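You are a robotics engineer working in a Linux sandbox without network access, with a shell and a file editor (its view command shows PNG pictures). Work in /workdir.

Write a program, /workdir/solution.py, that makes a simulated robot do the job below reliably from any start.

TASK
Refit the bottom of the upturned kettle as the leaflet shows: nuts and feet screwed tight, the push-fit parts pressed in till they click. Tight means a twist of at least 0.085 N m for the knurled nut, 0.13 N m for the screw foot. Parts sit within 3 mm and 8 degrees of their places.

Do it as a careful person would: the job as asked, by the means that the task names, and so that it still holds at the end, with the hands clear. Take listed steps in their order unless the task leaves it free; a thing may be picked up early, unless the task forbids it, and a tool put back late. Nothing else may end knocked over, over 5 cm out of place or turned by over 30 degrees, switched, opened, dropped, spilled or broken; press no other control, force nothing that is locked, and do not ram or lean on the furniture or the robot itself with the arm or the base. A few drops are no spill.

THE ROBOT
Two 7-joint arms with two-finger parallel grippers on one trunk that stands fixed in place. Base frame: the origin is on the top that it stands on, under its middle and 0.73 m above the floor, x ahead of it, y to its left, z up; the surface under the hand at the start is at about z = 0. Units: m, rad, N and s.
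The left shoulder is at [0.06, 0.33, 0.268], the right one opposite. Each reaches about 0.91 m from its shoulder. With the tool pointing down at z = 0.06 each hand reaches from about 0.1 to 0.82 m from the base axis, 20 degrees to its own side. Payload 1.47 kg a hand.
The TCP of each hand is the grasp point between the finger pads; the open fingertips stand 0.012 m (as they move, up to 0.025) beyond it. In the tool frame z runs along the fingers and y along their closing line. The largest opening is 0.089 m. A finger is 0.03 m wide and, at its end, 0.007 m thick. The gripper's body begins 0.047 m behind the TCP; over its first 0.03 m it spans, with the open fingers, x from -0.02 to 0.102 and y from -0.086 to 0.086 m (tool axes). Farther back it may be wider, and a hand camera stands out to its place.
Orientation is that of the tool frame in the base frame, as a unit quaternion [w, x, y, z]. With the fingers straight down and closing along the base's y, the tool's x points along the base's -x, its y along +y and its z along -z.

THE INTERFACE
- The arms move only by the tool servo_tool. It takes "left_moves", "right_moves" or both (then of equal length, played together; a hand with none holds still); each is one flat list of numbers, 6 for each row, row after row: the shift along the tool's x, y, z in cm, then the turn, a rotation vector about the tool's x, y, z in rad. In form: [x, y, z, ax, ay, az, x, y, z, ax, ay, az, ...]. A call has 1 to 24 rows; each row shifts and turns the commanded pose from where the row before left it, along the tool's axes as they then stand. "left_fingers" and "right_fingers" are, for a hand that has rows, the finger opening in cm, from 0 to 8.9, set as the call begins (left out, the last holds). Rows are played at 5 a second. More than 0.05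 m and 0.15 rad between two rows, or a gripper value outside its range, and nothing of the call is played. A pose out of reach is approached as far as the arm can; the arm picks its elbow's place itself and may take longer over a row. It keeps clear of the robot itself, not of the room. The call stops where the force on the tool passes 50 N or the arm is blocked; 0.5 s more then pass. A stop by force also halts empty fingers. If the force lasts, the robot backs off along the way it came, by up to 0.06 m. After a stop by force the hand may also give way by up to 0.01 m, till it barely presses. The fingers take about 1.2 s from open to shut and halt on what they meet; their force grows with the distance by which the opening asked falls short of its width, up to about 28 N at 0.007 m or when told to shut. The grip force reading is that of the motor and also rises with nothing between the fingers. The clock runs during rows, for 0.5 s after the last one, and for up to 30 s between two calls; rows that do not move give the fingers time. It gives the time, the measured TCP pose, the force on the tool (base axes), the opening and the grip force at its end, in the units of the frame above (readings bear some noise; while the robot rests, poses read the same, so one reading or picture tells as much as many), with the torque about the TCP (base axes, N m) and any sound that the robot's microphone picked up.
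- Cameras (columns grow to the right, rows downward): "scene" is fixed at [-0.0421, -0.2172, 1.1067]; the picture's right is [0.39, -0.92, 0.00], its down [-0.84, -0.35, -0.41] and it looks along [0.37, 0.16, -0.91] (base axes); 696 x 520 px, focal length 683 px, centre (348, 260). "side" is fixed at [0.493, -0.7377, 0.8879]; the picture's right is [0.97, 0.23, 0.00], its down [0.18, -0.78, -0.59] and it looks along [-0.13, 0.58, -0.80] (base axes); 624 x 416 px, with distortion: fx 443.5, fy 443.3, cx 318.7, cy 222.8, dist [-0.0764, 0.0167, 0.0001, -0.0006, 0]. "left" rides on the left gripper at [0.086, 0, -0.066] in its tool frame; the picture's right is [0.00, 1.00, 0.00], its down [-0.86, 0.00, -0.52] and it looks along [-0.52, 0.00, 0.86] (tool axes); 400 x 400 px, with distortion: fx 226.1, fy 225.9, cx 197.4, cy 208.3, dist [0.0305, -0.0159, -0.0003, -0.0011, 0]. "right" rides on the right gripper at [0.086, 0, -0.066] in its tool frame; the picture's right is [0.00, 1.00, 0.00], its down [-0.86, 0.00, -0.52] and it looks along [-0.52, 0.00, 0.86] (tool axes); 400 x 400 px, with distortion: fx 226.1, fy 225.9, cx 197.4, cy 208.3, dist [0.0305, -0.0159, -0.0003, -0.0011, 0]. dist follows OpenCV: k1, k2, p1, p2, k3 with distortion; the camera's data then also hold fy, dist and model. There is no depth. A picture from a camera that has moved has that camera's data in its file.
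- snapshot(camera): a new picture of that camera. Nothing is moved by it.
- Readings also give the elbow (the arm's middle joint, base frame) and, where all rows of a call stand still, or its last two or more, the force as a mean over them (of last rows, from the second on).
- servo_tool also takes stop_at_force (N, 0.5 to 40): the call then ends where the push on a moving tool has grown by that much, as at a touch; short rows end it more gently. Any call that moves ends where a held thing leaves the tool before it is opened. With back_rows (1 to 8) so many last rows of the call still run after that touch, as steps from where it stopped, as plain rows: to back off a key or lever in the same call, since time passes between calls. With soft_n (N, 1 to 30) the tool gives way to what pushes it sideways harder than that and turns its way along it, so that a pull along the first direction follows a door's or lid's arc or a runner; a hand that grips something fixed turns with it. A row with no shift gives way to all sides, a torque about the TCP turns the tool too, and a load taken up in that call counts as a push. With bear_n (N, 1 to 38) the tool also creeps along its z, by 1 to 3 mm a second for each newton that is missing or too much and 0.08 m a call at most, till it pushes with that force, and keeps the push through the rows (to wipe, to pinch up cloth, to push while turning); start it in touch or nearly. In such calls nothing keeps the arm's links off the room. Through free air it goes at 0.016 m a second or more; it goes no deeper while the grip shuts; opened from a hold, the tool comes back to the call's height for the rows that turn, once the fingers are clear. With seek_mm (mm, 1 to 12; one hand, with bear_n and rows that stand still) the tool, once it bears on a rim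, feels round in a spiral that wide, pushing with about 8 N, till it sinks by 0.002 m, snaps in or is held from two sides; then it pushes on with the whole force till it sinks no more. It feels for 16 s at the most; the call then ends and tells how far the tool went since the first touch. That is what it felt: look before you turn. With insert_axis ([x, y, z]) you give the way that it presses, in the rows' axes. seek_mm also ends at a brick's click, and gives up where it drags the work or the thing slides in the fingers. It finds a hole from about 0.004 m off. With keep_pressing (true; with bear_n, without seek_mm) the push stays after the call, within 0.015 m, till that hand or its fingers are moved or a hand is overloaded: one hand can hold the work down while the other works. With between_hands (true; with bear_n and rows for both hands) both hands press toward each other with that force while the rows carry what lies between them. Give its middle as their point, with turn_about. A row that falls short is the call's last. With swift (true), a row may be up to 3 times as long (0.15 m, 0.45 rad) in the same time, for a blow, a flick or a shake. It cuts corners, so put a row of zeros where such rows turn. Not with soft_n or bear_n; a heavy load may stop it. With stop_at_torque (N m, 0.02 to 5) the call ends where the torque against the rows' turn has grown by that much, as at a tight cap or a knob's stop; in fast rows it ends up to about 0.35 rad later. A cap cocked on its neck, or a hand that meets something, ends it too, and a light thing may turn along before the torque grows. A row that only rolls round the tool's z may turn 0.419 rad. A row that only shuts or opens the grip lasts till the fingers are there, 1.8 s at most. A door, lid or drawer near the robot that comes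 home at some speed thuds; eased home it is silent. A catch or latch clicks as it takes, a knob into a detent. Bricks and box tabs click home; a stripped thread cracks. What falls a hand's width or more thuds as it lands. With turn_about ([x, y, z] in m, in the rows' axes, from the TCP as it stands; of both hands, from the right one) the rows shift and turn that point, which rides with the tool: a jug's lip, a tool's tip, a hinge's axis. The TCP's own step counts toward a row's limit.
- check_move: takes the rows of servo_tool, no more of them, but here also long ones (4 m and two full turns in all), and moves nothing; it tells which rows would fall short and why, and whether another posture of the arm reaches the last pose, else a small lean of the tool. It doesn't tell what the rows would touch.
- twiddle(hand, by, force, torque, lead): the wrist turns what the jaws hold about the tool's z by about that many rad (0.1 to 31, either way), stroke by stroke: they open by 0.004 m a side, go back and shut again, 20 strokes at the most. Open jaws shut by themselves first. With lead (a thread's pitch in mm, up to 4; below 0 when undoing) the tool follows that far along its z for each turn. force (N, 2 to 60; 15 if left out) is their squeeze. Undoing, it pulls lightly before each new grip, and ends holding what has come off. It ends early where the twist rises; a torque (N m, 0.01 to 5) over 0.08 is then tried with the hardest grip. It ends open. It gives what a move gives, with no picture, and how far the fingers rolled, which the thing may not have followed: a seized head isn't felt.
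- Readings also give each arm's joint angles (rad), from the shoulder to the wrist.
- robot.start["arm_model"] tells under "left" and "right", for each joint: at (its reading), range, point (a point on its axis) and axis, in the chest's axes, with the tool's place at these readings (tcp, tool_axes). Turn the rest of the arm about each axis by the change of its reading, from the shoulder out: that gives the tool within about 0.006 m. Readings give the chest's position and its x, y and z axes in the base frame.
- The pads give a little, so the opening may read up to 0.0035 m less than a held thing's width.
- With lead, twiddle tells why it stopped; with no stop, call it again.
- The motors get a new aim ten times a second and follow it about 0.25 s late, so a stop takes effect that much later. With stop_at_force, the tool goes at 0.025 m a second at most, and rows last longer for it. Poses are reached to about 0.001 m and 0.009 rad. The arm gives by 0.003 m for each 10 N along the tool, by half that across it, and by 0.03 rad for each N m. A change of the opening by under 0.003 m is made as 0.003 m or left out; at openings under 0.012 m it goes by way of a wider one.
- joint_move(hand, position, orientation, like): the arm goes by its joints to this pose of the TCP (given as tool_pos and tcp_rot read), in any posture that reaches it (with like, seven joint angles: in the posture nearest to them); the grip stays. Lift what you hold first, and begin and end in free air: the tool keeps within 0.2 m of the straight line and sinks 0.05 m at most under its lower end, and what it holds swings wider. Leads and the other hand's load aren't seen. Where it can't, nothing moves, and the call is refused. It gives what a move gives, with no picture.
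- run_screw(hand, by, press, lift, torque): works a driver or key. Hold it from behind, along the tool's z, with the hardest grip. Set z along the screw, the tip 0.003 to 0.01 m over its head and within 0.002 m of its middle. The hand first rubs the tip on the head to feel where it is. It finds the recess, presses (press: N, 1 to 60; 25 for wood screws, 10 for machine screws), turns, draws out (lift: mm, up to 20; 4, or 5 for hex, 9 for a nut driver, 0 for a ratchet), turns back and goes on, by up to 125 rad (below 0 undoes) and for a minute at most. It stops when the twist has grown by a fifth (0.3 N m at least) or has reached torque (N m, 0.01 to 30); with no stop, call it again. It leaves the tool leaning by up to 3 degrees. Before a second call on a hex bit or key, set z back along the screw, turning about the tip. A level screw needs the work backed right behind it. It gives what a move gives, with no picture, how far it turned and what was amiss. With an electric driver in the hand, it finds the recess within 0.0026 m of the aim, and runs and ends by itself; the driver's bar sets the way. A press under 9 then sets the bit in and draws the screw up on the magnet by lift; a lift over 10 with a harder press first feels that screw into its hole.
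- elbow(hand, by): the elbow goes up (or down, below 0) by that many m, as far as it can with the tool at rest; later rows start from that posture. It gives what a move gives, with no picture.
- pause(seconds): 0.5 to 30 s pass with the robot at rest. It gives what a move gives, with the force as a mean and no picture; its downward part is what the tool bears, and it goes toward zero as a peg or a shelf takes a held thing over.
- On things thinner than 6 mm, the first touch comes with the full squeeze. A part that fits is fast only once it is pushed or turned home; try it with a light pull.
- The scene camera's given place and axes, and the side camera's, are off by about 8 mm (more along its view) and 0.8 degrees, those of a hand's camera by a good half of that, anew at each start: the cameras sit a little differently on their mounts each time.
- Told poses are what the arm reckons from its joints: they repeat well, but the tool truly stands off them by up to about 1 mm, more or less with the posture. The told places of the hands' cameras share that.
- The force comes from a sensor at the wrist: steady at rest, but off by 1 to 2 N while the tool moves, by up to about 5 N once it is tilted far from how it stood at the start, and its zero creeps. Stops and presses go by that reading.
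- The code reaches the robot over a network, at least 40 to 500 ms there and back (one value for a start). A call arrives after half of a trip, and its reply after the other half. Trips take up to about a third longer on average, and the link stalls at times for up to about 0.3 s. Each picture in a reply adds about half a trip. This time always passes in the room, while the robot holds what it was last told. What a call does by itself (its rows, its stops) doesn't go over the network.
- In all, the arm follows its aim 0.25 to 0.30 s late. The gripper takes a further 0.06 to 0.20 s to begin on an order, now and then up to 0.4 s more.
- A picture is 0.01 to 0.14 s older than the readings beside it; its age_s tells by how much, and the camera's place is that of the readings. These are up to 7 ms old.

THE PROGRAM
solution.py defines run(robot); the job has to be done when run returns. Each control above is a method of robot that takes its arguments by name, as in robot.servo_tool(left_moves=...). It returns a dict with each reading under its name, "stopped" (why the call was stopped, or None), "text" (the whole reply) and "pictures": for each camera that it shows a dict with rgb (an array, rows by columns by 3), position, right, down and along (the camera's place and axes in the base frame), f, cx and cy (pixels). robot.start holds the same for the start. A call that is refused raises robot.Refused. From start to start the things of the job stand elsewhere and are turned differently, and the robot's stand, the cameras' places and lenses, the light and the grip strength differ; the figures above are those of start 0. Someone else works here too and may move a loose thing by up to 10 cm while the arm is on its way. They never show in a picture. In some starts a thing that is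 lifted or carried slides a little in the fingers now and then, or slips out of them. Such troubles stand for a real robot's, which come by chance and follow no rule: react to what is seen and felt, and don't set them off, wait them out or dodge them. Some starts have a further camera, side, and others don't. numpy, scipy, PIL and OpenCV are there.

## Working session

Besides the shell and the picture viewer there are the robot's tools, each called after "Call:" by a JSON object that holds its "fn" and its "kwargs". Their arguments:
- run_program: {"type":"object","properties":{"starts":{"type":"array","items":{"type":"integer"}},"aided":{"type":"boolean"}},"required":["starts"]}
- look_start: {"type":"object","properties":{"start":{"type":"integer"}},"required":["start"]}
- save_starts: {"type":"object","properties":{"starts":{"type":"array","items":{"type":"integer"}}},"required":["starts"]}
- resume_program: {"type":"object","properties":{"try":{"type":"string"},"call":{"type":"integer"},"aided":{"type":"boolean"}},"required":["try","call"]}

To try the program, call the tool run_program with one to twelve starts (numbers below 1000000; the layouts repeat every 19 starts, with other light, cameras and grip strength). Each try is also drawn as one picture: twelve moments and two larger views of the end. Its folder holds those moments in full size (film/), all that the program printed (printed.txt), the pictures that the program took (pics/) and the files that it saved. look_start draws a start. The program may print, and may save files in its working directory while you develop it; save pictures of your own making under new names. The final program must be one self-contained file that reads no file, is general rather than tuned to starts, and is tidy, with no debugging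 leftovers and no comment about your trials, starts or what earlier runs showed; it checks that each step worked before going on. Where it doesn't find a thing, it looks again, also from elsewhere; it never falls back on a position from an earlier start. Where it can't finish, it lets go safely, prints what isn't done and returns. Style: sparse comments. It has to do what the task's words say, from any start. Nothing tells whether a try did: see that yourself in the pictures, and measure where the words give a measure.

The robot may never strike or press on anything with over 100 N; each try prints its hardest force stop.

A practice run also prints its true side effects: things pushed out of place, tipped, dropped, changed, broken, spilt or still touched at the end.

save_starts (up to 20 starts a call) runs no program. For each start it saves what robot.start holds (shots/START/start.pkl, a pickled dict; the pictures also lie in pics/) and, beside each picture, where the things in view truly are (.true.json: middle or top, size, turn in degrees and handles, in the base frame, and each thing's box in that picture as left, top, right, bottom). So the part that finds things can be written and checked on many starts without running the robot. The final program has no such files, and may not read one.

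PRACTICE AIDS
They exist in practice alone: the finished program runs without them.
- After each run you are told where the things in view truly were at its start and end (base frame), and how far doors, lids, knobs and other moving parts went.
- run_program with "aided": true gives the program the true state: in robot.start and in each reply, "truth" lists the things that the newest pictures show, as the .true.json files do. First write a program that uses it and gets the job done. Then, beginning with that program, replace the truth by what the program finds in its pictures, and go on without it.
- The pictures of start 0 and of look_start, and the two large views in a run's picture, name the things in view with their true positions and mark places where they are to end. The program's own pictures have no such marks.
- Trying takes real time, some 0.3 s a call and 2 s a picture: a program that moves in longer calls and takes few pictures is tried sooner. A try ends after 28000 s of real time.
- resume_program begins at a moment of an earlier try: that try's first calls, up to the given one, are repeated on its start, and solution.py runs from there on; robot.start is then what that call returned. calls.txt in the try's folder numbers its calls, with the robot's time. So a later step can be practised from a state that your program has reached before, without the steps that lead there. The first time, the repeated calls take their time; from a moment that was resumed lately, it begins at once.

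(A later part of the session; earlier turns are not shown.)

```bash
cd /workdir && cat dev/src/a_geo.py dev/src/b_arm.py dev/src/c_move.py
```

```text
"""Refits the bottom of the upturned kettle in the order of the leaflet.

Poses are 4x4 matrices in metres; shapes are written in millimetres.
"""
import copy
import itertools

import cv2
import numpy as np
from scipy import ndimage, optimize
from scipy.sparse import csgraph
from scipy.spatial.transform import Rotation

MM = 0.001
DEG = np.pi / 180
UP = np.array([0.0, 0.0, 1.0])


class Trouble(Exception):
    """Something went wrong that another try may mend."""


class Lost(Trouble):
    """Another try would not help."""


# ---------------------------------------------------------------- geometry

def frame(place=(0, 0, 0), turn=(0, 0, 0)):
    T = np.eye(4)
    T[:3, :3] = cv2.Rodrigues(np.array(turn, float))[0]
    T[:3, 3] = place
    return T


def at(x=0.0, y=0.0, z=0.0, yaw=0.0):
    return frame((x, y, z), (0, 0, yaw))


def spin(x=0.0, y=0.0, z=0.0):
    return frame(turn=(x, y, z))


def inv(T):
    out = np.eye(4)
    out[:3, :3] = T[:3, :3].T
    out[:3, 3] = -T[:3, :3].T @ T[:3, 3]
    return out


def carry(T, points):
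    return np.asarray(points) @ np.swapaxes(T[..., :3, :3], -1, -2) + (T[..., None, :3, 3] if T.ndim > 2 else T[:3, 3])


def moved(T, by):
    out = T.copy()
    out[..., :3, 3] += by
    return out


def turn_of(T):
    return Rotation.from_matrix(T[:3, :3]).as_rotvec()


def heading(T, axis=0):
    return np.arctan2(T[1, axis], T[0, axis])


def wrap(angle, period=2 * np.pi):
    return (angle + period / 2) % period - period / 2


def size(v):
    return np.linalg.norm(v, axis=-1)


def apart(A, B):
    return size(A[:3, 3] - B[:3, 3])


DOWN = spin(y=np.pi)


def disc(d, z0, z1, x=0, y=0, cut=0):
    return x, y, d / 2, d / 2, d / 2, z0, z1, cut


def slab(a, b, z0, z1, x=0, y=0, r=0.3, cut=0):
    return x, y, a / 2, b / 2, r, z0, z1, cut


def shape(*prisms):
    """A body made of upright prisms with rounded corners; a cut takes away from those before it."""
    out = np.array(prisms, float)
    out[:, :7] *= MM
    return out


def depth(body, points):
    """Signed distance of points from a shape."""
    px, py, pz = points[..., 0], points[..., 1], points[..., 2]
    out = np.full(px.shape, 9.0)
    for x, y, hx, hy, r, z0, z1, cut in body:
        if hx == hy == r:
            side = np.hypot(px - x, py - y) - r
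        else:
            a, b = np.abs(px - x) - hx + r, np.abs(py - y) - hy + r
            side = np.hypot(np.maximum(a, 0), np.maximum(b, 0)) + np.minimum(np.maximum(a, b), 0) - r
        end = np.maximum(z0 - pz, pz - z1)
        d = np.hypot(np.maximum(side, 0), np.maximum(end, 0)) + np.minimum(np.maximum(side, end), 0)
        out = np.maximum(out, -d) if cut else np.minimum(out, d)
    return out


def bounds(body):
    body = body[body[:, 7] == 0]
    return (np.r_[(body[:, :2] - body[:, 2:4]).min(0), body[:, 5].min()],
            np.r_[(body[:, :2] + body[:, 2:4]).max(0), body[:, 6].max()])


def clearance(solids, centres, radii, far=0.06):
    """Least gap between balls (poses x balls x 3) and solids [(pose, shape)], for each pose."""
    out = np.full(centres.shape[:2], far)
    radii = np.broadcast_to(radii, out.shape)
    for pose, body in solids:
        local = carry(inv(pose), centres)
        low, high = bounds(body)
        near = np.maximum(low - local, local - high).max(-1) - radii < far
        if near.any():
            out[near] = np.minimum(out[near], depth(body[body[:, 7] == 0], local[near]) - radii[near])
    return out.min(1)


# ---------------------------------------------------------------- the robot's body

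CAMERA = np.array([0.086, 0.0, -0.066])
PAD = 15.5 * MM

# Balls round the links with the arm straight up: link, ahead, outward, up, radius.
LINKS = np.array([
    (0, 0, 0, 20, 64), (0, 0, 0, 95, 56), (0, 0, 0, 165, 56), (1, 0, 0, 225, 56), (1, 0, 0, 272, 58),
    (2, 0, -80, 275, 58), (2, 0, -80, 365, 58), (2, 0, -20, 385, 55), (2, 0, 0, 450, 50),
    (3, 10, -10, 505, 52), (3, 52, -30, 561, 56),
    (4, 52, 55, 561, 54), (4, 5, 55, 605, 54), (4, -30, 55, 635, 54),
    (4, -25, 0, 650, 50), (4, -25, 0, 705, 48), (4, -25, 0, 755, 48),
    (5, -25, 45, 805, 40), (5, -25, 72, 855, 40), (5, -25, 72, 905, 46),
    (6, -25, 0, 903, 50), (6, -65, 0, 903, 50), (6, -101, 0, 880, 50), (6, -101, 0, 935, 48), (6, -101, 0, 985, 44)])


def fingertip(opening):
    """How far the fingertips stand beyond the TCP."""
    swing = 0.035465 - (0.0889 - opening) / 2
    return np.sqrt(0.055 ** 2 - swing ** 2) - 0.03004


def finger_balls(opening, fine=True):
    tip, gap = fingertip(opening) / MM, opening / 2 / MM
    if fine:
        rows = [(x, gap + y, tip - z, 1) for x in np.linspace(-14.5, 14.5, 7)
                for y, z in ((1, 1), (6, 1), (1, 6), (6, 6), (1, 12), (13, 12), (1, 19), (13, 19), (13, 27), (13, 36))]
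    else:
        rows = [(x, gap + y, tip - z, r) for x in (-9, 9) for y, z, r in ((4, 6, 9), (7, 20, 11), (7, 36, 11))]
    return np.array([(x, s * y, z, r) for s in (-1, 1) for x, y, z, r in rows]) * MM


def palm_balls(opening):
    gap = opening / 2 / MM
    rows = [(0, s * y, z, r) for s in (-1, 1) for y, z, r in ((gap + 12, -28, 19), (gap * 0.7 + 33, -46, 22), (gap * 0.8 + 30, -66, 22))]
    rows += [(x, y, z, 17) for x in (-17, 17) for y in (-34, 0, 34) for z in (-63, -95, -130)]
    rows += [(93, 0, -80, 20), (70, 0, -99, 12), (48, 0, -114, 12), (0, 0, -150, 45)]
    rows += [(-46, y, z, 15) for y in (-10, 10) for z in (-93, -108)]
    return np.array(rows) * MM


class Arm:
    def __init__(self, name, start):
        model = start["arm_model"][name]
        self.name = name
        self.side = 1 if name == "left" else -1
        chest = np.array(start["chest position"])
        self.zero = np.array(model["at"])
        self.low, self.high = np.array(model["range"]).T
        self.pivots = np.array(model["point"]) + chest
        self.axes = np.array(model["axis"]) / size(np.array(model["axis"]))[:, None]
        self.rest = at(*(np.array(model["tcp"]) + chest))
        self.rest[:3, :3] = Rotation.from_matrix(np.array(model["tool_axes"]).T).as_matrix()
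        self.skews = np.array([np.cross(np.eye(3), axis) for axis in self.axes])
        self.base = self.pivots[0] * (1, 1, 0)
        upright = self.chain(np.zeros((1, 7)))[0]
        self.balls = np.array([carry(inv(upright[link]), self.base + np.array([x, self.side * y, z]) * MM)
                               for link, x, y, z, _ in LINKS])
        self.radii = LINKS[:, 4] * MM
        self.lens = np.eye(4)
        self.load = np.zeros((0, 4))
        self.q = self.pose = self.opening = self.force = self.torque = self.parking = self.held = None

    def hold(self, thing):
        """Notes what is between the fingers, with its pose in the tool's frame."""
        self.held, rims = thing, [np.zeros((0, 3))]
        for prism in thing.kind.body[thing.kind.body[:, 7] == 0] if thing else []:
            rim = outline(prism, 0.02)[0][::1 if prism[2] > 0.02 else 3]
            rims += [carry(thing.pose, np.c_[rim, np.full(len(rim), z)]) for z in prism[5:7]]
        self.load = np.insert(np.vstack(rims), 3, 3 * MM, axis=1)

    def chain(self, Q):
        angle = (Q - self.zero)[..., None, None]
        steps = np.tile(np.eye(4), (len(Q), 7, 1, 1))
        R = np.eye(3) + np.sin(angle) * self.skews + (1 - np.cos(angle)) * (self.skews @ self.skews)
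        steps[..., :3, :3] = R
        steps[..., :3, 3] = self.pivots - (R @ self.pivots[..., None])[..., 0]
        out = np.tile(np.eye(4), (len(Q), 8, 1, 1))
        for i in range(7):
            out[:, i + 1] = out[:, i] @ steps[:, i]
        return out

    def tool(self, Q):
        return self.chain(Q)[:, 7] @ self.rest

    def link_centres(self, chain):
        T = chain[:, LINKS[:, 0]]
        return (T[..., :3, :3] @ self.balls[..., None])[..., 0] + T[..., :3, 3]

    def solve(self, goals, seeds, rounds=14):
        """Joint angles for tool poses, keeping each seed's upper-arm twist; also which of them are good."""
        Q = np.array(seeds, float)
        free = [0, 1, 3, 4, 5]
        for _ in range(rounds):
            chain = self.chain(Q)
            T = chain[:, 7] @ self.rest
            z = T[:, :3, 2]
            error = np.c_[goals[:, :3, 3] - T[:, :3, 3], 0.3 * (goals[:, :3, 2] - z)]
            joints = chain[:, free]
            axes = (joints[..., :3, :3] @ self.axes[free, :, None])[..., 0]
            pivots = (joints[..., :3, :3] @ self.pivots[free, :, None])[..., 0] + joints[..., :3, 3]
            J = np.concatenate([np.cross(axes, T[:, None, :3, 3] - pivots), 0.3 * np.cross(axes, z[:, None])], -1)
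            step = np.linalg.solve(J @ J.transpose(0, 2, 1) + 2e-5 * np.eye(5), J @ error[..., None])[..., 0]
            Q[:, free] += step * np.minimum(1, 0.6 / (np.abs(step).max(1, keepdims=True) + 1e-9))
            Q[:, [0, 4]] = wrap(Q[:, [0, 4]])
            Q[:, :6] = np.clip(Q[:, :6], self.low[:6], self.high[:6])
        T = self.tool(Q)
        roll = np.arctan2((goals[:, :3, 0] * T[:, :3, 1]).sum(1), (goals[:, :3, 0] * T[:, :3, 0]).sum(1))
        Q[:, 6] = wrap(Q[:, 6] - self.side * roll)
        exact = (size(goals[:, :3, 3] - T[:, :3, 3]) < 0.5 * MM) & (size(goals[:, :3, 2] - T[:, :3, 2]) < 0.003)
        return Q, exact & (self.slack(Q) > 0.04)

    def slack(self, Q):
        return np.minimum(Q - self.low, self.high - Q).min(-1)

    def seeds(self, goal):
        reach = goal[:3, 3] - 0.2 * goal[:3, 2] - self.base
        bearing = -self.side * np.arctan2(reach[1], reach[0])
        wrists = [(0, 1.0)] if goal[2, 2] < -0.95 else [(0, 1.0), (0, -0.7), (1.3, 0.9), (-1.3, 0.9)]
        return [(bearing - twist, -0.2, twist, 2.2, roll, bend, 0)
                for twist in (0, 0.35, 0.7, 1.1, -0.4, -0.9) for roll, bend in wrists]


# ---------------------------------------------------------------- moving

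TABLE = (at(), shape(slab(4000, 4000, -100, 0)))
CAMERA_STAND = [
    (at(), shape(disc(104, 0, 48), disc(70, 0, 80), slab(170, 60, 72, 108, x=-2))),
    (frame((-0.005, 0, 0.09), (0, -17 * DEG, 0)), shape(slab(60, 50, 0, 900)))]
TRAVEL_GAP = 14 * MM


class Body:
    """The two arms, and what they have to keep clear of."""

    def __init__(self, robot):
        self.robot = robot
        self.arms = [Arm(name, robot.start) for name in ("left", "right")]
        self.room = list(CAMERA_STAND)
        self.random = np.random.default_rng(1)
        self.clicks = self.knocks = 0
        self.read(robot.start)

    def read(self, reply):
        self.reply = reply
        self.clicks += "snap" in str(reply.get("heard"))
        for arm in self.arms:
            w, x, y, z = reply[arm.name + "_tcp_rot"]
            arm.pose = at(*reply[arm.name + "_tool_pos"])
            arm.pose[:3, :3] = Rotation.from_quat([x, y, z, w]).as_matrix()
            arm.q = np.array(reply[arm.name + "_joint angles"])
            arm.opening = float(np.clip(reply[arm.name + "_gripper_width"], 0, 0.0889))
            arm.force = np.array(reply[arm.name + "_ft_force"])
            arm.torque = np.array(reply[arm.name + "_torque"])

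    def call(self, control, **arguments):
        self.read(getattr(self.robot, control)(**arguments))
        called(self, control, arguments)  # DEV
        return self.reply

    def other(self, arm):
        return self.arms[arm is self.arms[0]]

    def solids(self):
        return [TABLE]

    def hand_gap(self, arm, poses, opening):
        balls = np.vstack([finger_balls(opening, fine=False), palm_balls(opening), arm.load])
        return clearance(self.room + self.solids(), carry(poses, balls[:, :3]), balls[:, 3])

    def gaps(self, arm, Q, opening=None, now=False):
        """Clearance of the links and of the hand with its load; the other arm is as now, or parked."""
        opening = arm.opening if opening is None else opening
        chain = arm.chain(Q)
        links = arm.link_centres(chain)
        balls = np.vstack([finger_balls(opening, fine=False), palm_balls(opening), arm.load[::4]])
        tools = chain[:, 7] @ arm.rest
        hand = carry(tools, balls[:, :3])
        wary = arm.radii + (0.012 + 0.008 * self.knocks) * np.isin(LINKS[:, 0], (3, 4, 5))
        link_gap = np.minimum(clearance(self.room, links[:, 5:], wary[5:]), clearance(self.solids(), links[:, 5:], arm.radii[5:]))

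        other = self.other(arm)
        chain = other.chain(np.array([other.q if now or other.parking is None else other.parking]))
        theirs = np.vstack([other.link_centres(chain)[0], carry(chain[0, 7] @ other.rest, [(0, 0, -0.09), (0, 0, -0.03)])])
        their_radii = np.r_[other.radii, 0.115, 0.09]
        mine = np.concatenate([links, hand], 1)
        radii = np.r_[arm.radii, balls[:, 3]]
        across = size(mine[:, 5:, None] - theirs) - radii[5:, None] - their_radii
        own = size(mine[:, 18:, None] - mine[:, None, :8]) - radii[18:, None] - radii[:8]
        wrist = size(hand[:, :, None] - links[:, None, 14:20]) - balls[:, 3, None] - arm.radii[14:20]
        link_gap = np.minimum(link_gap, np.minimum(across.min((1, 2)) - 0.005, own.min((1, 2)) + 0.005))
        return np.minimum(link_gap, wrist.min((1, 2)) + 0.02), self.hand_gap(arm, tools, opening)

    def postures(self, arm, goals, opening=None, follow=None):
        """For each tool pose the best posture and its cost; follow holds poses to go on to from there."""
        seeds = [arm.seeds(T) for T in goals]
        owner = np.repeat(np.arange(len(goals)), [len(s) for s in seeds])
        Q, good = arm.solve(np.array(goals)[owner], np.vstack(seeds))
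        Q, owner = Q[good], owner[good]
        best, costs = np.zeros((len(goals), 7)), np.full(len(goals), np.inf)
        if not len(Q):
            return best, costs
        cost = self.strain(arm, Q, opening)
        for poses in follow or []:
            onward, good = arm.solve(np.array(poses)[owner], Q, 5)
            good &= np.abs(onward - Q).max(1) < 0.7
            cost = np.where(good, np.maximum(cost, self.strain(arm, onward, opening)), np.inf)
        cost = cost + 0.12 * size((Q - arm.q) * (1, 1, 1, 1, 1, 1, 0.5))
        for i in np.argsort(-cost):
            best[owner[i]], costs[owner[i]] = Q[i], cost[i]
        return best, costs

    def strain(self, arm, Q, opening):
        gap = self.gaps(arm, Q, opening)[0]
        cost = (0.15 * Q[:, 2] ** 2 + 0.12 * Q[:, 4] ** 2 + 3 * np.maximum(np.abs(Q[:, 4]) - 2, 0) + 60 * np.maximum(0.05 - gap, 0)
                + 8 * np.maximum(0.35 - arm.slack(Q), 0) + 3 * np.maximum(0.8 - Q[:, 3], 0)
                + 4 * np.maximum(0.35 - np.abs(Q[:, 5]), 0) + 2.5 * np.maximum(np.abs(Q[:, 0] + Q[:, 2] - 0.25) - 1, 0))
        return np.where(gap > 0.016, cost, np.inf)

    def route(self, arm, goal, wide=0):
        """Postures to pass on the way to a goal posture: the shortest way through a small road map."""
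        ends = np.array([arm.q, goal])
        poses, seeds = [], []
        for q, T in zip(ends, arm.tool(ends)):
            aside = self.random.normal(0, 0.02, (4, 3))
            for step in [UP * rise for rise in (0.04, 0.1, 0.18, 0.27)] + [*(aside + UP * 0.06), -0.04 * T[:3, 2], -0.1 * T[:3, 2]]:
                poses.append(moved(T, step))
                seeds.append(q)
        for share in np.linspace(0, 1, 36):
            q = arm.q + (goal - arm.q) * share + self.random.normal(0, 0.25, 7)
            inward = self.random.uniform(-0.2, 1.3) if self.random.random() < 0.5 else q[0] + q[2]
            bearing, reach = -arm.side * inward, self.random.uniform(0.26, 0.5)
            place = arm.base + (reach * np.cos(bearing), reach * np.sin(bearing), self.random.uniform(0.28, 0.42))
            poses.append(at(*place) @ DOWN)
            seeds.append((inward - q[2], -0.3, q[2], 2.2, 0, 1.2, 0))
        Q, good = arm.solve(np.array(poses), seeds)
        Q[-36:, 6] = np.linspace(arm.q[6], goal[6], 36)
        Q = Q[good]
        wrists = Q[self.random.integers(len(Q), size=wide)]
        wrists[:, 4:] = arm.q[4:] + (goal - arm.q)[4:] * self.random.random((wide, 3))
        Q = np.vstack([Q, wrists])
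        nodes = np.vstack([ends, Q[np.minimum(*self.gaps(arm, Q, now=True)) > TRAVEL_GAP]])
        length = np.abs(nodes[:, None] - nodes).max(-1) + 0.3 * size(nodes[:, None] - nodes) + 0.7
        checked = set()
        while True:
            total, before = csgraph.dijkstra(length, indices=0, return_predecessors=True)
            if not np.isfinite(total[1]):
                return nodes[:0]
            way = [1]
            while way[0]:
                way.insert(0, before[way[0]])
            for leg in zip(way, way[1:]):
                if leg not in checked and not self.passable(arm, *nodes[list(leg)]):
                    length[leg] = np.inf
                    break
                checked.add(leg)
            else:
                return nodes[way[1:]]

    def passable(self, arm, q0, q1):
        share = np.linspace(0, 1, int(np.abs((q1 - q0) * (1, 1, 1, 1, 0.6, 0.6, 0.3)).max() / 0.035) + 4)[:, None]
        Q = q0 + (q1 - q0) * share
        path = arm.tool(Q)[:, :3, 3]
        lower = min(path[[0, -1], 2])
        if size(path - path[0] - (path[-1] - path[0]) * share).max() > 0.15 or path[:, 2].min() < lower - np.clip(lower - 0.15, 0.006, 0.035):
            return False
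        gap = np.minimum(*self.gaps(arm, Q, now=True))
        from_ends = np.minimum(gap[0] + 0.15 * size(path - path[0]), gap[-1] + 0.15 * size(path - path[-1]))
        return bool((gap > np.minimum(TRAVEL_GAP + 0.006, from_ends - 0.003)).all())

    def travel(self, arm, goal, posture=None):
        if posture is None:
            (posture,), (cost,) = self.postures(arm, [goal])
            if not np.isfinite(cost):
                raise Trouble("out of reach of the %s arm" % arm.name)
        for wide in 0, 0, 30, 60, 90, 120:
            way = self.route(arm, posture, wide)
            for q, T in zip(way, [*arm.tool(way)[:-1], goal]):
                if not self.swing(arm, q, T) or np.abs(arm.q - q).max() > 0.2:
                    break
            if apart(arm.pose, goal) < 0.005 and size(turn_of(inv(arm.pose) @ goal)) < 0.05:
                return
        raise Trouble("no free way for the %s arm" % arm.name)

    def swing(self, arm, q, pose, halvings=2):
        x, y, z, w = Rotation.from_matrix(pose[:3, :3]).as_quat().tolist()
        try:
            reply = self.call("joint_move", hand=arm.name, position=pose[:3, 3].tolist(), orientation=[w, x, y, z], like=q.tolist())
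        except self.robot.Refused:
            middle = (arm.q + q) / 2
            return halvings and self.swing(arm, middle, arm.tool(middle[None])[0], halvings - 1) and self.swing(arm, q, pose, halvings - 1)
        if reply["stopped"]:
            self.knocks += 2 if "force" in reply["stopped"] else "blocked" in reply["stopped"]
            raise (Lost if self.knocks > 3 else Trouble)(reply["stopped"])
        return True

    def slide(self, arm, goal, opening=None, step=0.02, turn=0.12, rest=0, **options):
        """A straight move of the tool from where it is."""
        change = inv(arm.pose) @ goal
        twist = turn_of(change)
        count = int(np.clip(np.ceil(max(size(change[:3, 3]) / step, size(twist) / turn)), 1, 24 - rest))
        rows = [np.r_[100 * change[:3, 3] / count @ spin(*twist * i / count)[:3, :3], twist / count] for i in range(count)]
        return self.play(arm, rows + [np.zeros(6)] * rest, opening, **options)

    def play(self, arm, rows, opening=None, **options):
        options[arm.name + "_moves"] = np.ravel(rows).astype(float).tolist()
        if opening is not None:
            options[arm.name + "_fingers"] = float(np.clip(100 * opening, 0, 8.9))
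        return self.call("servo_tool", **options)

    def nudge(self, arm, by):
        return self.play(arm, np.r_[100 * by @ arm.pose[:3, :3], 0, 0, 0])

    def fingers(self, arm, opening):
        return self.play(arm, np.zeros(6), opening)

    def settle(self, arm, goal):
        for _ in range(3):
            if apart(arm.pose, goal) < 0.45 * MM and size(turn_of(inv(arm.pose) @ goal)) < 0.012:
                break
            self.slide(arm, goal, rest=1)

    def plan_parking(self):
        Q = np.array([(inward, -0.45, 0, 1.35, 0, 2.2, 0) for inward in (0, 0.15, 0.3, 0.5)])
        for arm in self.arms:
            arm.parking = Q[np.argmax(np.minimum(np.minimum(*self.gaps(arm, Q)), 0.04))]

    def park(self, arm):
        if np.abs(arm.q - arm.parking)[:6].max() > 0.2:
            q = np.r_[arm.parking[:6], np.clip(arm.q[6], -1.5, 1.5)]
            self.travel(arm, arm.tool(q[None])[0], q)
```

```bash
cd /workdir && cat dev/src/d_parts.py dev/src/i_grasp.py
```

```text
# ---------------------------------------------------------------- the things of the job

def ring_of_posts(d, z0, z1, cut=0):
    return [disc(d, z0, z1, 61 * np.cos(a), 61 * np.sin(a), cut) for a in np.radians([60, 180, 300])]


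KETTLE_TOP = 0.1547
LEAFLET_LEAN = spin(y=29 * DEG)
LEAFLET = shape(slab(0.6, 430, 0, 305))

# The kettle's frame lies in the middle of its plate, x towards the handle.
KETTLE = shape(
    disc(143.5, -12, -1.7), disc(132, -1.7, 0),
    slab(15.4, 11.6, 0, 5, -30, 15, 3), slab(11, 7, 0, 5.1, -30, 15, 1, cut=1),
    slab(15.4, 11.6, 0, 5, -30, -15, 3), slab(11, 7, 0, 5.1, -30, -15, 1, cut=1),
    slab(21.2, 15.6, 0, 6, 56, 0, 3), slab(17.5, 11.2, 0, 6.1, 56, 0, 1, cut=1),
    disc(13.5, 0, 6, 31, 21), disc(9.2, 0, 6.1, 31, 21, cut=1), disc(21.8, 0, 2.8), disc(18.5, 0, 2.9, cut=1),
    disc(5.2, 0, 12.7, 31, -21), disc(4, 0, 23.5, 0, 35), disc(4, 0, 23.5, 0, -35),
    *ring_of_posts(10, 0, 31.5), *ring_of_posts(4.8, 31.5, 43.2))
KETTLE_BULK = shape(disc(144, -155, -12), slab(48, 24, -140, 0, x=88),
                    slab(204, 168, -155, -143, x=17), slab(45, 70, -155, -75, x=95))
KETTLE_HULL = np.vstack([KETTLE_BULK, shape(disc(147, -12, 45), slab(36, 24, 0, 30, x=84))])
UPRIGHT, FLIPPED, ON_FACE, ON_BACK, ON_END = np.eye(4), spin(x=np.pi), spin(x=np.pi / 2), spin(x=-np.pi / 2), spin(y=np.pi / 2)
ROUND = np.arange(24) * 15 * DEG


class Kind:
    """A sort of part.

    rests: the ways it can lie, each with the turn (degrees) that repeats its look; trim: prisms of another paint;
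    pinches: prisms to hold it by, each with the axes that the fingers may close along (r: any radius).
    """

    def __init__(self, name, paint, prisms, rests, pinches, trim=None):
        self.name, self.paint, self.body = name, paint, shape(*prisms)
        self.paints = [(trim or {}).get(i, paint) for i in range(len(prisms))]
        self.pinches = [(shape(prism), axes) for prism, axes in pinches]
        low, high = bounds(self.body)
        self.middle, self.extent = (low + high) / 2, high - low
        if max(self.extent) < 0.027:
            self.pinches.append((shape(slab(8, 6, 0, high[2] / MM)), "z"))
        self.rests = [(self.resting(turn), period * DEG) for turn, period in rests]
        self.period = self.rests[0][1]

    def resting(self, turn):
        return at(z=np.abs(turn[2, :3]) @ self.extent / 2) @ turn @ at(*-self.middle)


def tube(name, paint, outer, inner, height):
    return Kind(name, paint, [disc(outer, 0, height), disc(inner, -1, height + 1, cut=1)],
                [(UPRIGHT, 0), (ON_FACE, 180)], [(disc(outer, 0, height), "r")])


def link(paint):
    return Kind(paint + " link", paint, [slab(10, 6, 0, 8, r=1), slab(14, 12, 8, 23, r=1)],
                [(UPRIGHT, 180), (ON_FACE, 360), (ON_END, 360), (FLIPPED, 180)], [(slab(14, 12, 8, 23), "xy")], {0: "brass"})


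ANY_WAY = [(UPRIGHT, 0), (ON_FACE, 360), (FLIPPED, 0)]
SPACER = tube("ceramic spacer", "white", 12, 4.6, 14)
PIPE = tube("steam pipe", "green", 12, 7, 26)
NUT = tube("knurled nut", "brass", 14, 4.7, 10.6)
SEAL = tube("coupler seal", "rubber", 31, 22, 10.7)
BLUE_LINK, RED_LINK = link("blue"), link("red")
CUT_OUT = Kind("thermal cut-out", "brown", [disc(17, 0, 3), disc(17.6, 3, 13)], ANY_WAY, [(disc(17.6, 3, 13), "r")], {0: "brass"})
PILOT = Kind("pilot light", "amber", [disc(8, 0, 8), disc(12, 8, 22.5)], ANY_WAY[:2], [(disc(12, 8, 22), "r")], {0: "brass"})
CONTROL = Kind("kettle control", "dark", [slab(28, 86, 0, 3.7, r=7.3), disc(21.8, 3.7, 29), disc(16.4, 29, 29.1),
                                          disc(4.6, -1, 4, 0, 35, cut=1), disc(4.6, -1, 4, 0, -35, cut=1)],
               [(UPRIGHT, 180), (ON_END, 360), (FLIPPED, 180)], [(disc(21.8, 8, 29), "r")], {2: "brass"})
SWITCH_ARM = Kind("switch arm", "white", [slab(51, 10, 10, 19, -10.5), slab(21, 10, 0, 19, 25.5), slab(16, 9, 0, 10, -8), slab(6, 6, 19, 25, 26)],
                  [(UPRIGHT, 360), (ON_FACE, 360), (ON_BACK, 360), (FLIPPED, 360)], [(slab(16, 10, 0, 19, -8), "yz"), (slab(72, 10, 10, 19), "x")])
COVER = Kind("bottom cover", None, [disc(146.6, 0, 35), slab(40, 20, 35, 35.1, -12, 38), disc(35.6, 35, 44), disc(24, 20, 45, cut=1),
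                                    disc(10, 30, 36, 33, -28, cut=1), *ring_of_posts(5.6, 30, 36, cut=1)],
             [(UPRIGHT, 360)], [(disc(35.6, 35, 44), "r")])
FOOT = Kind("screw foot", "beige", [disc(18.6, 0, 12), disc(16.8, 12, 14.6), disc(5.4, -1, 9, cut=1)], ANY_WAY, [(disc(18.6, 0, 12), "r")])
PADDLE = Kind("switch paddle", "red", [disc(20, 0, 8), slab(19.6, 19.6, 8, 11.7, r=1.5), slab(7, 7, -1, 7, cut=1)],
              [(UPRIGHT, 90), (ON_FACE, 360), (FLIPPED, 90)], [(slab(20, 20, 0, 11.7), "xy")])
VENT = Kind("vent cap", "white", [disc(9, 0, 5), disc(16, 5, 13.5)], ANY_WAY, [(disc(16, 5, 13.5), "r")])
HOLDER = Kind("holder", "wood", [slab(160, 40, 0, 9.5, r=1), *[slab(17, 14, 9.5, 16, x, 0, 3) for x in (-55, 0, 55)]], [(UPRIGHT, 180)], [])
SNUG = (PIPE, PILOT, VENT)
KINDS = [SPACER, CUT_OUT, BLUE_LINK, RED_LINK, PIPE, PILOT, CONTROL, NUT, SEAL, SWITCH_ARM, FOOT, PADDLE, VENT, HOLDER]


class Step:
    """Where a part goes on the kettle, and how (all in mm).

    tip: where the fingertips hold it, over its underside; meets: how far over its seat it meets what guides it;
    sinks: how far over its seat it stops by itself; finish: what has to be done from there.
    """

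    def __init__(self, kind, seat, tip, meets, sinks, finish, pitch=0, twist=0):
        self.kind, self.seat, self.finish = kind, at(*np.multiply(seat, MM)), finish
        self.tip, self.meets, self.sinks, self.pitch, self.twist = tip * MM, meets * MM, sinks * MM, pitch * MM, twist


STEPS = [
    *[Step(SPACER, (0, y, 0), 7.5, 23.5, 0, "lay") for y in (35, -35)],
    Step(CUT_OUT, (0, 0, 0), 5, 2.8, 0, "lay"),
    Step(BLUE_LINK, (-30, 15, 0), 11, 5, 1.3, "click"),
    Step(RED_LINK, (-30, -15, 0), 11, 5, 1.3, "click"),
    Step(PIPE, (31, -21, 0), 15, 12.7, 0, "work_on"),
    Step(PILOT, (31, 21, 0), 12, 6, 1.3, "click"),
    Step(CONTROL, (0, 0, 14), 16, 9.5, 0, "lay"),
    *[Step(NUT, (0, y, 17.7), 3, 6, 4, "screw", pitch=0.7, twist=0.14) for y in (35, -35)],
    Step(SEAL, (0, 0, 17.7), 4, 25.3, 25.3, "slip_over"),
    Step(SWITCH_ARM, (64, 0, 0), 9, 6, 1.3, "click"),
    Step(COVER, (0, 0, 0), 37, 14, 0, "lay"),
    *[Step(FOOT, (x, y, 35), 3, 8.2, 4.6, "screw", pitch=0.8, twist=0.21) for x, y in ((-61, 0), (30.5, 52.8), (30.5, -52.8))],
    Step(PADDLE, (90, 0, 18.3), 3, 6.7, 1.3, "click"),
    Step(VENT, (33, -28, 31.1), 7, 3.9, 1.3, "click")]


# ---------------------------------------------------------------- planning grasps

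PAD_GAP = 1.7 * MM


class Plan:
    """A way to a tool pose: by the joints to the hover pose, then straight in."""

    def __init__(self, cost, arm, goal, hover, posture, opening, tag):
        self.cost, self.arm, self.goal, self.hover, self.posture, self.opening, self.tag = cost, arm, goal, hover, posture, opening, tag
        self.way = (hover - goal)[:3, 3] / apart(hover, goal)


class Grasp:
    """A tool pose in a part's frame; lay is the turn to set the part down in, None where it goes to the kettle."""

    def __init__(self, pose, width, cost=0.0, lay=None):
        self.pose, self.width, self.cost, self.lay = pose, width, cost, lay
        self.onward = None


def closings(kind, up):
    """The level lines that a part can be pinched along: prism, frame (y along the line, z up) and width."""
    for prism, axes in kind.pinches:
        low, high = bounds(prism)
        if axes != "r":
            lines = [np.eye(3)["xyz".index(axis)] for axis in axes]
        elif abs(up[2]) > 0.7:
            lines = np.c_[np.cos(ROUND), np.sin(ROUND), 0 * ROUND][:12]
        else:
            lines = [np.cross(UP, up) / size(up[:2])]
        for line in lines:
            if abs(line @ up) < 0.45:
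                ahead = np.cross(line, up) / size(np.cross(line, up))
                T = at(*(low + high) / 2)
                T[:3, :3] = np.c_[ahead, line, np.cross(ahead, line)]
                yield prism, T, 2 * prism[0, 2] if axes == "r" else np.abs(line) @ (high - low)


def fitting_grasps(step):
    """Grasps from straight above on the upright part."""
    for _, T, width in closings(step.kind, UP):
        if width < 0.05:
            for half in 0, np.pi:
                yield Grasp(at(*T[:2, 3], step.tip + fingertip(width), heading(T) + half) @ DOWN, width)


def moving_grasps(thing, righting, cramped=False):
    """Grasps to set a part down elsewhere: as it lies or, with the hand leaning one way and then the other,
    a quarter turn nearer upright. For a cramped place there are also grasps with the pads' edges."""
    kind, up = thing.kind, thing.pose[2, :3]
    filling = carry(inv(thing.pose), thing.filling())
    face = np.mgrid[-16:16.1, 0:1, -16:16.1].reshape(3, -1).T * MM
    aside, deep = np.mgrid[-20:20.1, -5:14:0.5].reshape(2, -1) * MM
    zones = np.digitize(aside, (-0.012, -0.006, 0.006, 0.012)) * 2 + (deep > 0.003) if cramped else 0 * aside
    for prism, T, width in closings(kind, up):
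        touch = face[depth(prism, carry(T, face + (0, width / 2 - 0.25 * MM, 0))) < 0]
        points = carry(inv(T), filling)
        turns = [0] if not righting else [turn for turn in (np.pi / 2, -np.pi / 2) if (spin(y=turn) @ inv(T))[2, 2] > up[2] + 0.5]
        for turn in turns:
            leans = -np.sign(turn) * np.array([30, 36, 45, 54, 60]) if turn else np.array([0, 20, -20, 35, -35, 50, -50, 60, -60])
            for lean in leans * DEG:
                x, _, z = (touch @ spin(y=lean)[:3, :3]).T
                covered = ((np.abs(x - aside[:, None]) < PAD - MM) & (z > -deep[:, None]) & (z < 0.024 - deep[:, None])).sum(1) / len(touch)
                before, after = (-aside * np.sin(a) - deep * np.cos(a) - PAD * abs(np.sin(a)) - carry(spin(y=b), points)[:, 2].min()
                                 for a, b in ((lean, 0), (lean + turn, turn)))
                drop = np.maximum(PAD_GAP - after, 0)
                cost = 0.7 / (covered + 0.02) + 20 * np.abs(aside) + 0.8 * lean ** 2 + (drop > 0) + drop * (300 + 900 * (kind.extent[2] > 0.02))
                cost += 3 * (kind is PILOT and width > 0.02)
                for floor, zone in itertools.product((PAD_GAP,) if turn or cramped else (PAD_GAP, 0.005, 0.008), set(zones)):
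                    allowed = (before >= floor) & (covered > 0.13) & (zones == zone)
                    i = np.where(allowed, cost, np.inf).argmin()
                    if allowed[i]:
                        for half in 0, np.pi:
                            pose = T @ spin(y=lean) @ at(aside[i], 0, fingertip(width) - deep[i], half) @ DOWN
                            lay = (spin(y=turn) @ inv(T) if turn else thing.pose).copy()
                            lay[:3, 3] = 0
                            if carry(at(z=drop[i]) @ kind.resting(lay) @ pose, palm_balls(width + 0.012)[:, :3]).T[2].min() > 0.026:
                                yield Grasp(pose, width, cost[i], lay)


class Planner(Scene):
    def __init__(self, robot):
        super().__init__(robot)
        self.seating = {}
        self.tried = []
        self.stay = 1.5

    def fine_gap(self, poses, opening):
        """How far the hand keeps from everything but the table under its fingers."""
        near = [thing.solid for thing in self.loose if size(poses[:, :3, 3] - thing.middle).min() < 0.2]
        solids = self.room + near + [(self.kettle, KETTLE_BULK), (self.kettle, self.assembly())]
        fingers, palm = finger_balls(opening), palm_balls(opening)
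        return np.minimum(clearance(solids, carry(poses, fingers[:, :3]), fingers[:, 3], 0.01),
                          clearance(solids + [TABLE], carry(poses, palm[:, :3]), palm[:, 3] + 0.004, 0.01))

    def plans(self, arms, goals, opening, costs=None, tags=None):
        """Plans for those tool poses that can be reached, straight down or along the fingers."""
        goals = np.array(goals)
        gaps = self.fine_gap(goals, opening)
        free = np.flatnonzero(gaps > 0.3 * MM)
        leaning = free[goals[free, 2, 2] > -0.98]
        index, ways = np.r_[free, leaning], np.vstack([np.tile(UP, (len(free), 1)), -goals[leaning, :3, 2]])
        if not len(index):
            return []
        goals, gaps, rise = goals[index], gaps[index], np.full(len(index), 0.05)
        for _ in range(12):
            cramped = self.hand_gap(arms[0], moved(goals, ways * rise[:, None]), opening) < 0.012
            rise += 0.01 * cramped
            if not cramped.any():
                break
        for share in 0.12, 0.3, 0.5, 0.75:
            gaps = np.minimum(gaps, self.fine_gap(moved(goals, ways * rise[:, None] * share), opening))
        keep = np.flatnonzero(~cramped & (gaps > 0.3 * MM))
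        hovers = moved(goals, ways * rise[:, None])
        out = []
        for arm in arms if len(keep) else []:
            for k, q, cost in zip(keep, *self.postures(arm, hovers[keep], opening, [goals[keep]])):
                cost += 400 * max(0.0055 - gaps[k], 0) + 8 * rise[k] + (0 if costs is None else costs[index[k]])
                cost += sum(3 for old in self.tried if old.arm is arm and apart(old.goal, goals[k]) < 0.025 and size(turn_of(inv(old.goal) @ goals[k])) < 0.5)
                if np.isfinite(cost):
                    out.append(Plan(cost, arm, goals[k], hovers[k], q, opening, index[k] if tags is None else tags[index[k]]))
        return out

    def stands_at(self, arm, pose):
        return apart(arm.pose, pose) < 0.016 and size(turn_of(inv(arm.pose) @ pose)) < 0.22

    def cheapest(self, plans):
        """The best plan; one whose hover pose the hand already has counts for more."""
        return min(filter(None, plans), key=lambda plan: plan.cost - self.stay * self.stands_at(plan.arm, plan.hover), default=None)

    def seat_plans(self, arms, step, grasp):
        """Plans to bring a part in this grasp to its seat, at each turn that suits it."""
        yaws = np.arange(0, 2 * np.pi - 0.01, step.kind.period or 15 * DEG)
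        return self.plans(arms, [self.kettle @ step.seat @ at(yaw=yaw) @ grasp.pose for yaw in yaws], grasp.width + 0.006)

    def best_grasp(self, thing, grasps, arms):
        best = None
        grasps = sorted(grasps, key=lambda grasp: grasp.cost)
        for margin, extra in (0.012, 0), (0.007, 2.5):
            for first in range(0, len(grasps), 48):
                for width in {round(grasp.width, 4) for grasp in grasps[first:first + 48]}:
                    some = [grasp for grasp in grasps[first:first + 48] if round(grasp.width, 4) == width]
                    if best is None or some[0].cost + extra < best.cost + self.stay - 0.5:
                        costs = [grasp.cost + extra for grasp in some]
                        plans = self.plans(arms, [thing.pose @ grasp.pose for grasp in some], min(width + margin, 0.0885), costs, some)
                        best = self.cheapest(plans + [best])
        return best

    def seating_grasps(self, arm, step):
        """The grasps with which an arm can bring the step's part to its seat."""
        if self.seating.get(arm, (None,))[0] is not step:
            grasps, onward, load, arm.load = list(fitting_grasps(step)), {}, arm.load, arm.load[:0]
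            for grasp in grasps:
                key = round((heading(grasp.pose) + 1e-3) % step.kind.period, 2) if step.kind.period else 0
                if key not in onward:
                    onward[key] = min(self.seat_plans([arm], step, grasp), key=lambda plan: plan.cost, default=None)
                grasp.onward = onward[key]
                grasp.cost = grasp.onward.cost if grasp.onward else np.inf
            self.seating[arm], arm.load = (step, [grasp for grasp in grasps if grasp.onward]), load
        return self.seating[arm][1]

    def plan_grasp(self, thing, step):
        """The grasp that takes a part to its seat or, failing that, one that brings it nearer to being so taken."""
        plan = None
        if not thing.propped:
            righting = [] if thing.upright else list(moving_grasps(thing, True))
            choices = [self.seating_grasps(arm, step) if thing.upright else righting for arm in self.arms]
            plan = self.cheapest([self.best_grasp(thing, grasps, [arm]) for arm, grasps in zip(self.arms, choices)])
        excess = plan.cost - min(grasp.cost for grasps in choices for grasp in grasps) if plan else np.inf
        if excess > 2.5 + 3 * thing.shifts:
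            shift = self.best_grasp(thing, moving_grasps(thing, False), self.arms)
            if shift and shift.cost + 0.5 < excess:
                return shift
        return plan or self.best_grasp(thing, moving_grasps(thing, False, True), self.arms)

    def free_spots(self, arms, kind):
        """Bare places on the table with room for the hand, the best first."""
        radius = size(kind.extent[:2]) / 2
        tall = self.room + [(self.kettle, KETTLE_HULL)] + [(at(*arm.base), shape(disc(150, 0, 300))) for arm in self.arms]
        column = self.cells[:, None] + UP * np.array([[0.01], [0.15]])
        roomy = clearance(tall, column, 0.0, 0.16)
        around = clearance([thing.solid for thing in self.loose], column[:, :1], radius, 0.06)
        bare = np.array([self.bare[size(self.cells - cell) < radius + 0.022].all() for cell in self.cells])
        cost = 1.5 * size((self.cells - arms[0].pose[:3, 3])[:, :2]) - 7 * roomy - 14 * around
        cost += sum(5 * np.maximum(np.abs(size(self.cells - arm.base) - 0.38) - 0.08, 0) for arm in arms)
        cost += 3 * ~bare + 9 * (around < 0.02) + 9 * (roomy < 0.05 + radius)
        spots = []
        for _ in range(6):
            spots.append((self.cells[cost.argmin()], cost.min()))
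            cost = cost + 9 * (size(self.cells - spots[-1][0]) < 0.07)
        return spots

    def onward_costs(self, step, places, resting):
        """What it costs to take a part again from each place."""
        if resting[2, 2] > 0.97:
            options = [(arm, grasp) for arm in self.arms for grasp in self.seating_grasps(arm, step)[:4 if step.kind.period else 1]]
        else:
            grasps = sorted(moving_grasps(Thing(step.kind, resting, 1), True), key=lambda grasp: grasp.cost)
            options = [(arm, grasp) for arm in self.arms for grasp in grasps[:3]]
        costs, loads = np.full(len(places), 15.0), [arm.load for arm in self.arms]
        for arm, grasp in options:
            arm.load = arm.load[:0]
            for plan in self.plans([arm], places @ resting @ grasp.pose, min(grasp.width + 0.012, 0.0885)):
                costs[plan.tag] = min(costs[plan.tag], plan.cost + grasp.cost)
        self.arms[0].load, self.arms[1].load = loads
        return costs if step.kind.period or abs(resting[2, 2]) < 0.97 else np.repeat(costs.reshape(-1, 12).min(1), 12)

    def plan_put(self, arm, step, lay):
        """Where to set the held part down, so that it can be taken well from there. The plan's tag is the part as it will lie."""
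        held = arm.held
        resting = held.kind.resting(lay)
        tool = resting @ inv(held.pose)
        drop = max(PAD_GAP - 0.7 * MM - carry(tool, [(x, 0, fingertip(held.width)) for x in (-PAD, PAD)])[:, 2].min(), 0)
        spots = self.free_spots([arm] if self.seating_grasps(arm, step) else [arm, self.other(arm)], held.kind)
        places = np.array([at(*spot[:2], 0, yaw) for spot, _ in spots for yaw in ROUND[::2]])
        costs = np.repeat([cost for _, cost in spots], 12) + self.onward_costs(step, places, resting)
        things = [Thing(held.kind, place @ resting, 0.6) for place in places]
        plans = self.plans([arm], moved(places @ tool, drop * UP), min(held.width + 0.012, 0.0885), costs, things)
        if not plans:
            raise Trouble("no place to set the %s down" % held.kind.name)
        return self.cheapest(plans)
```

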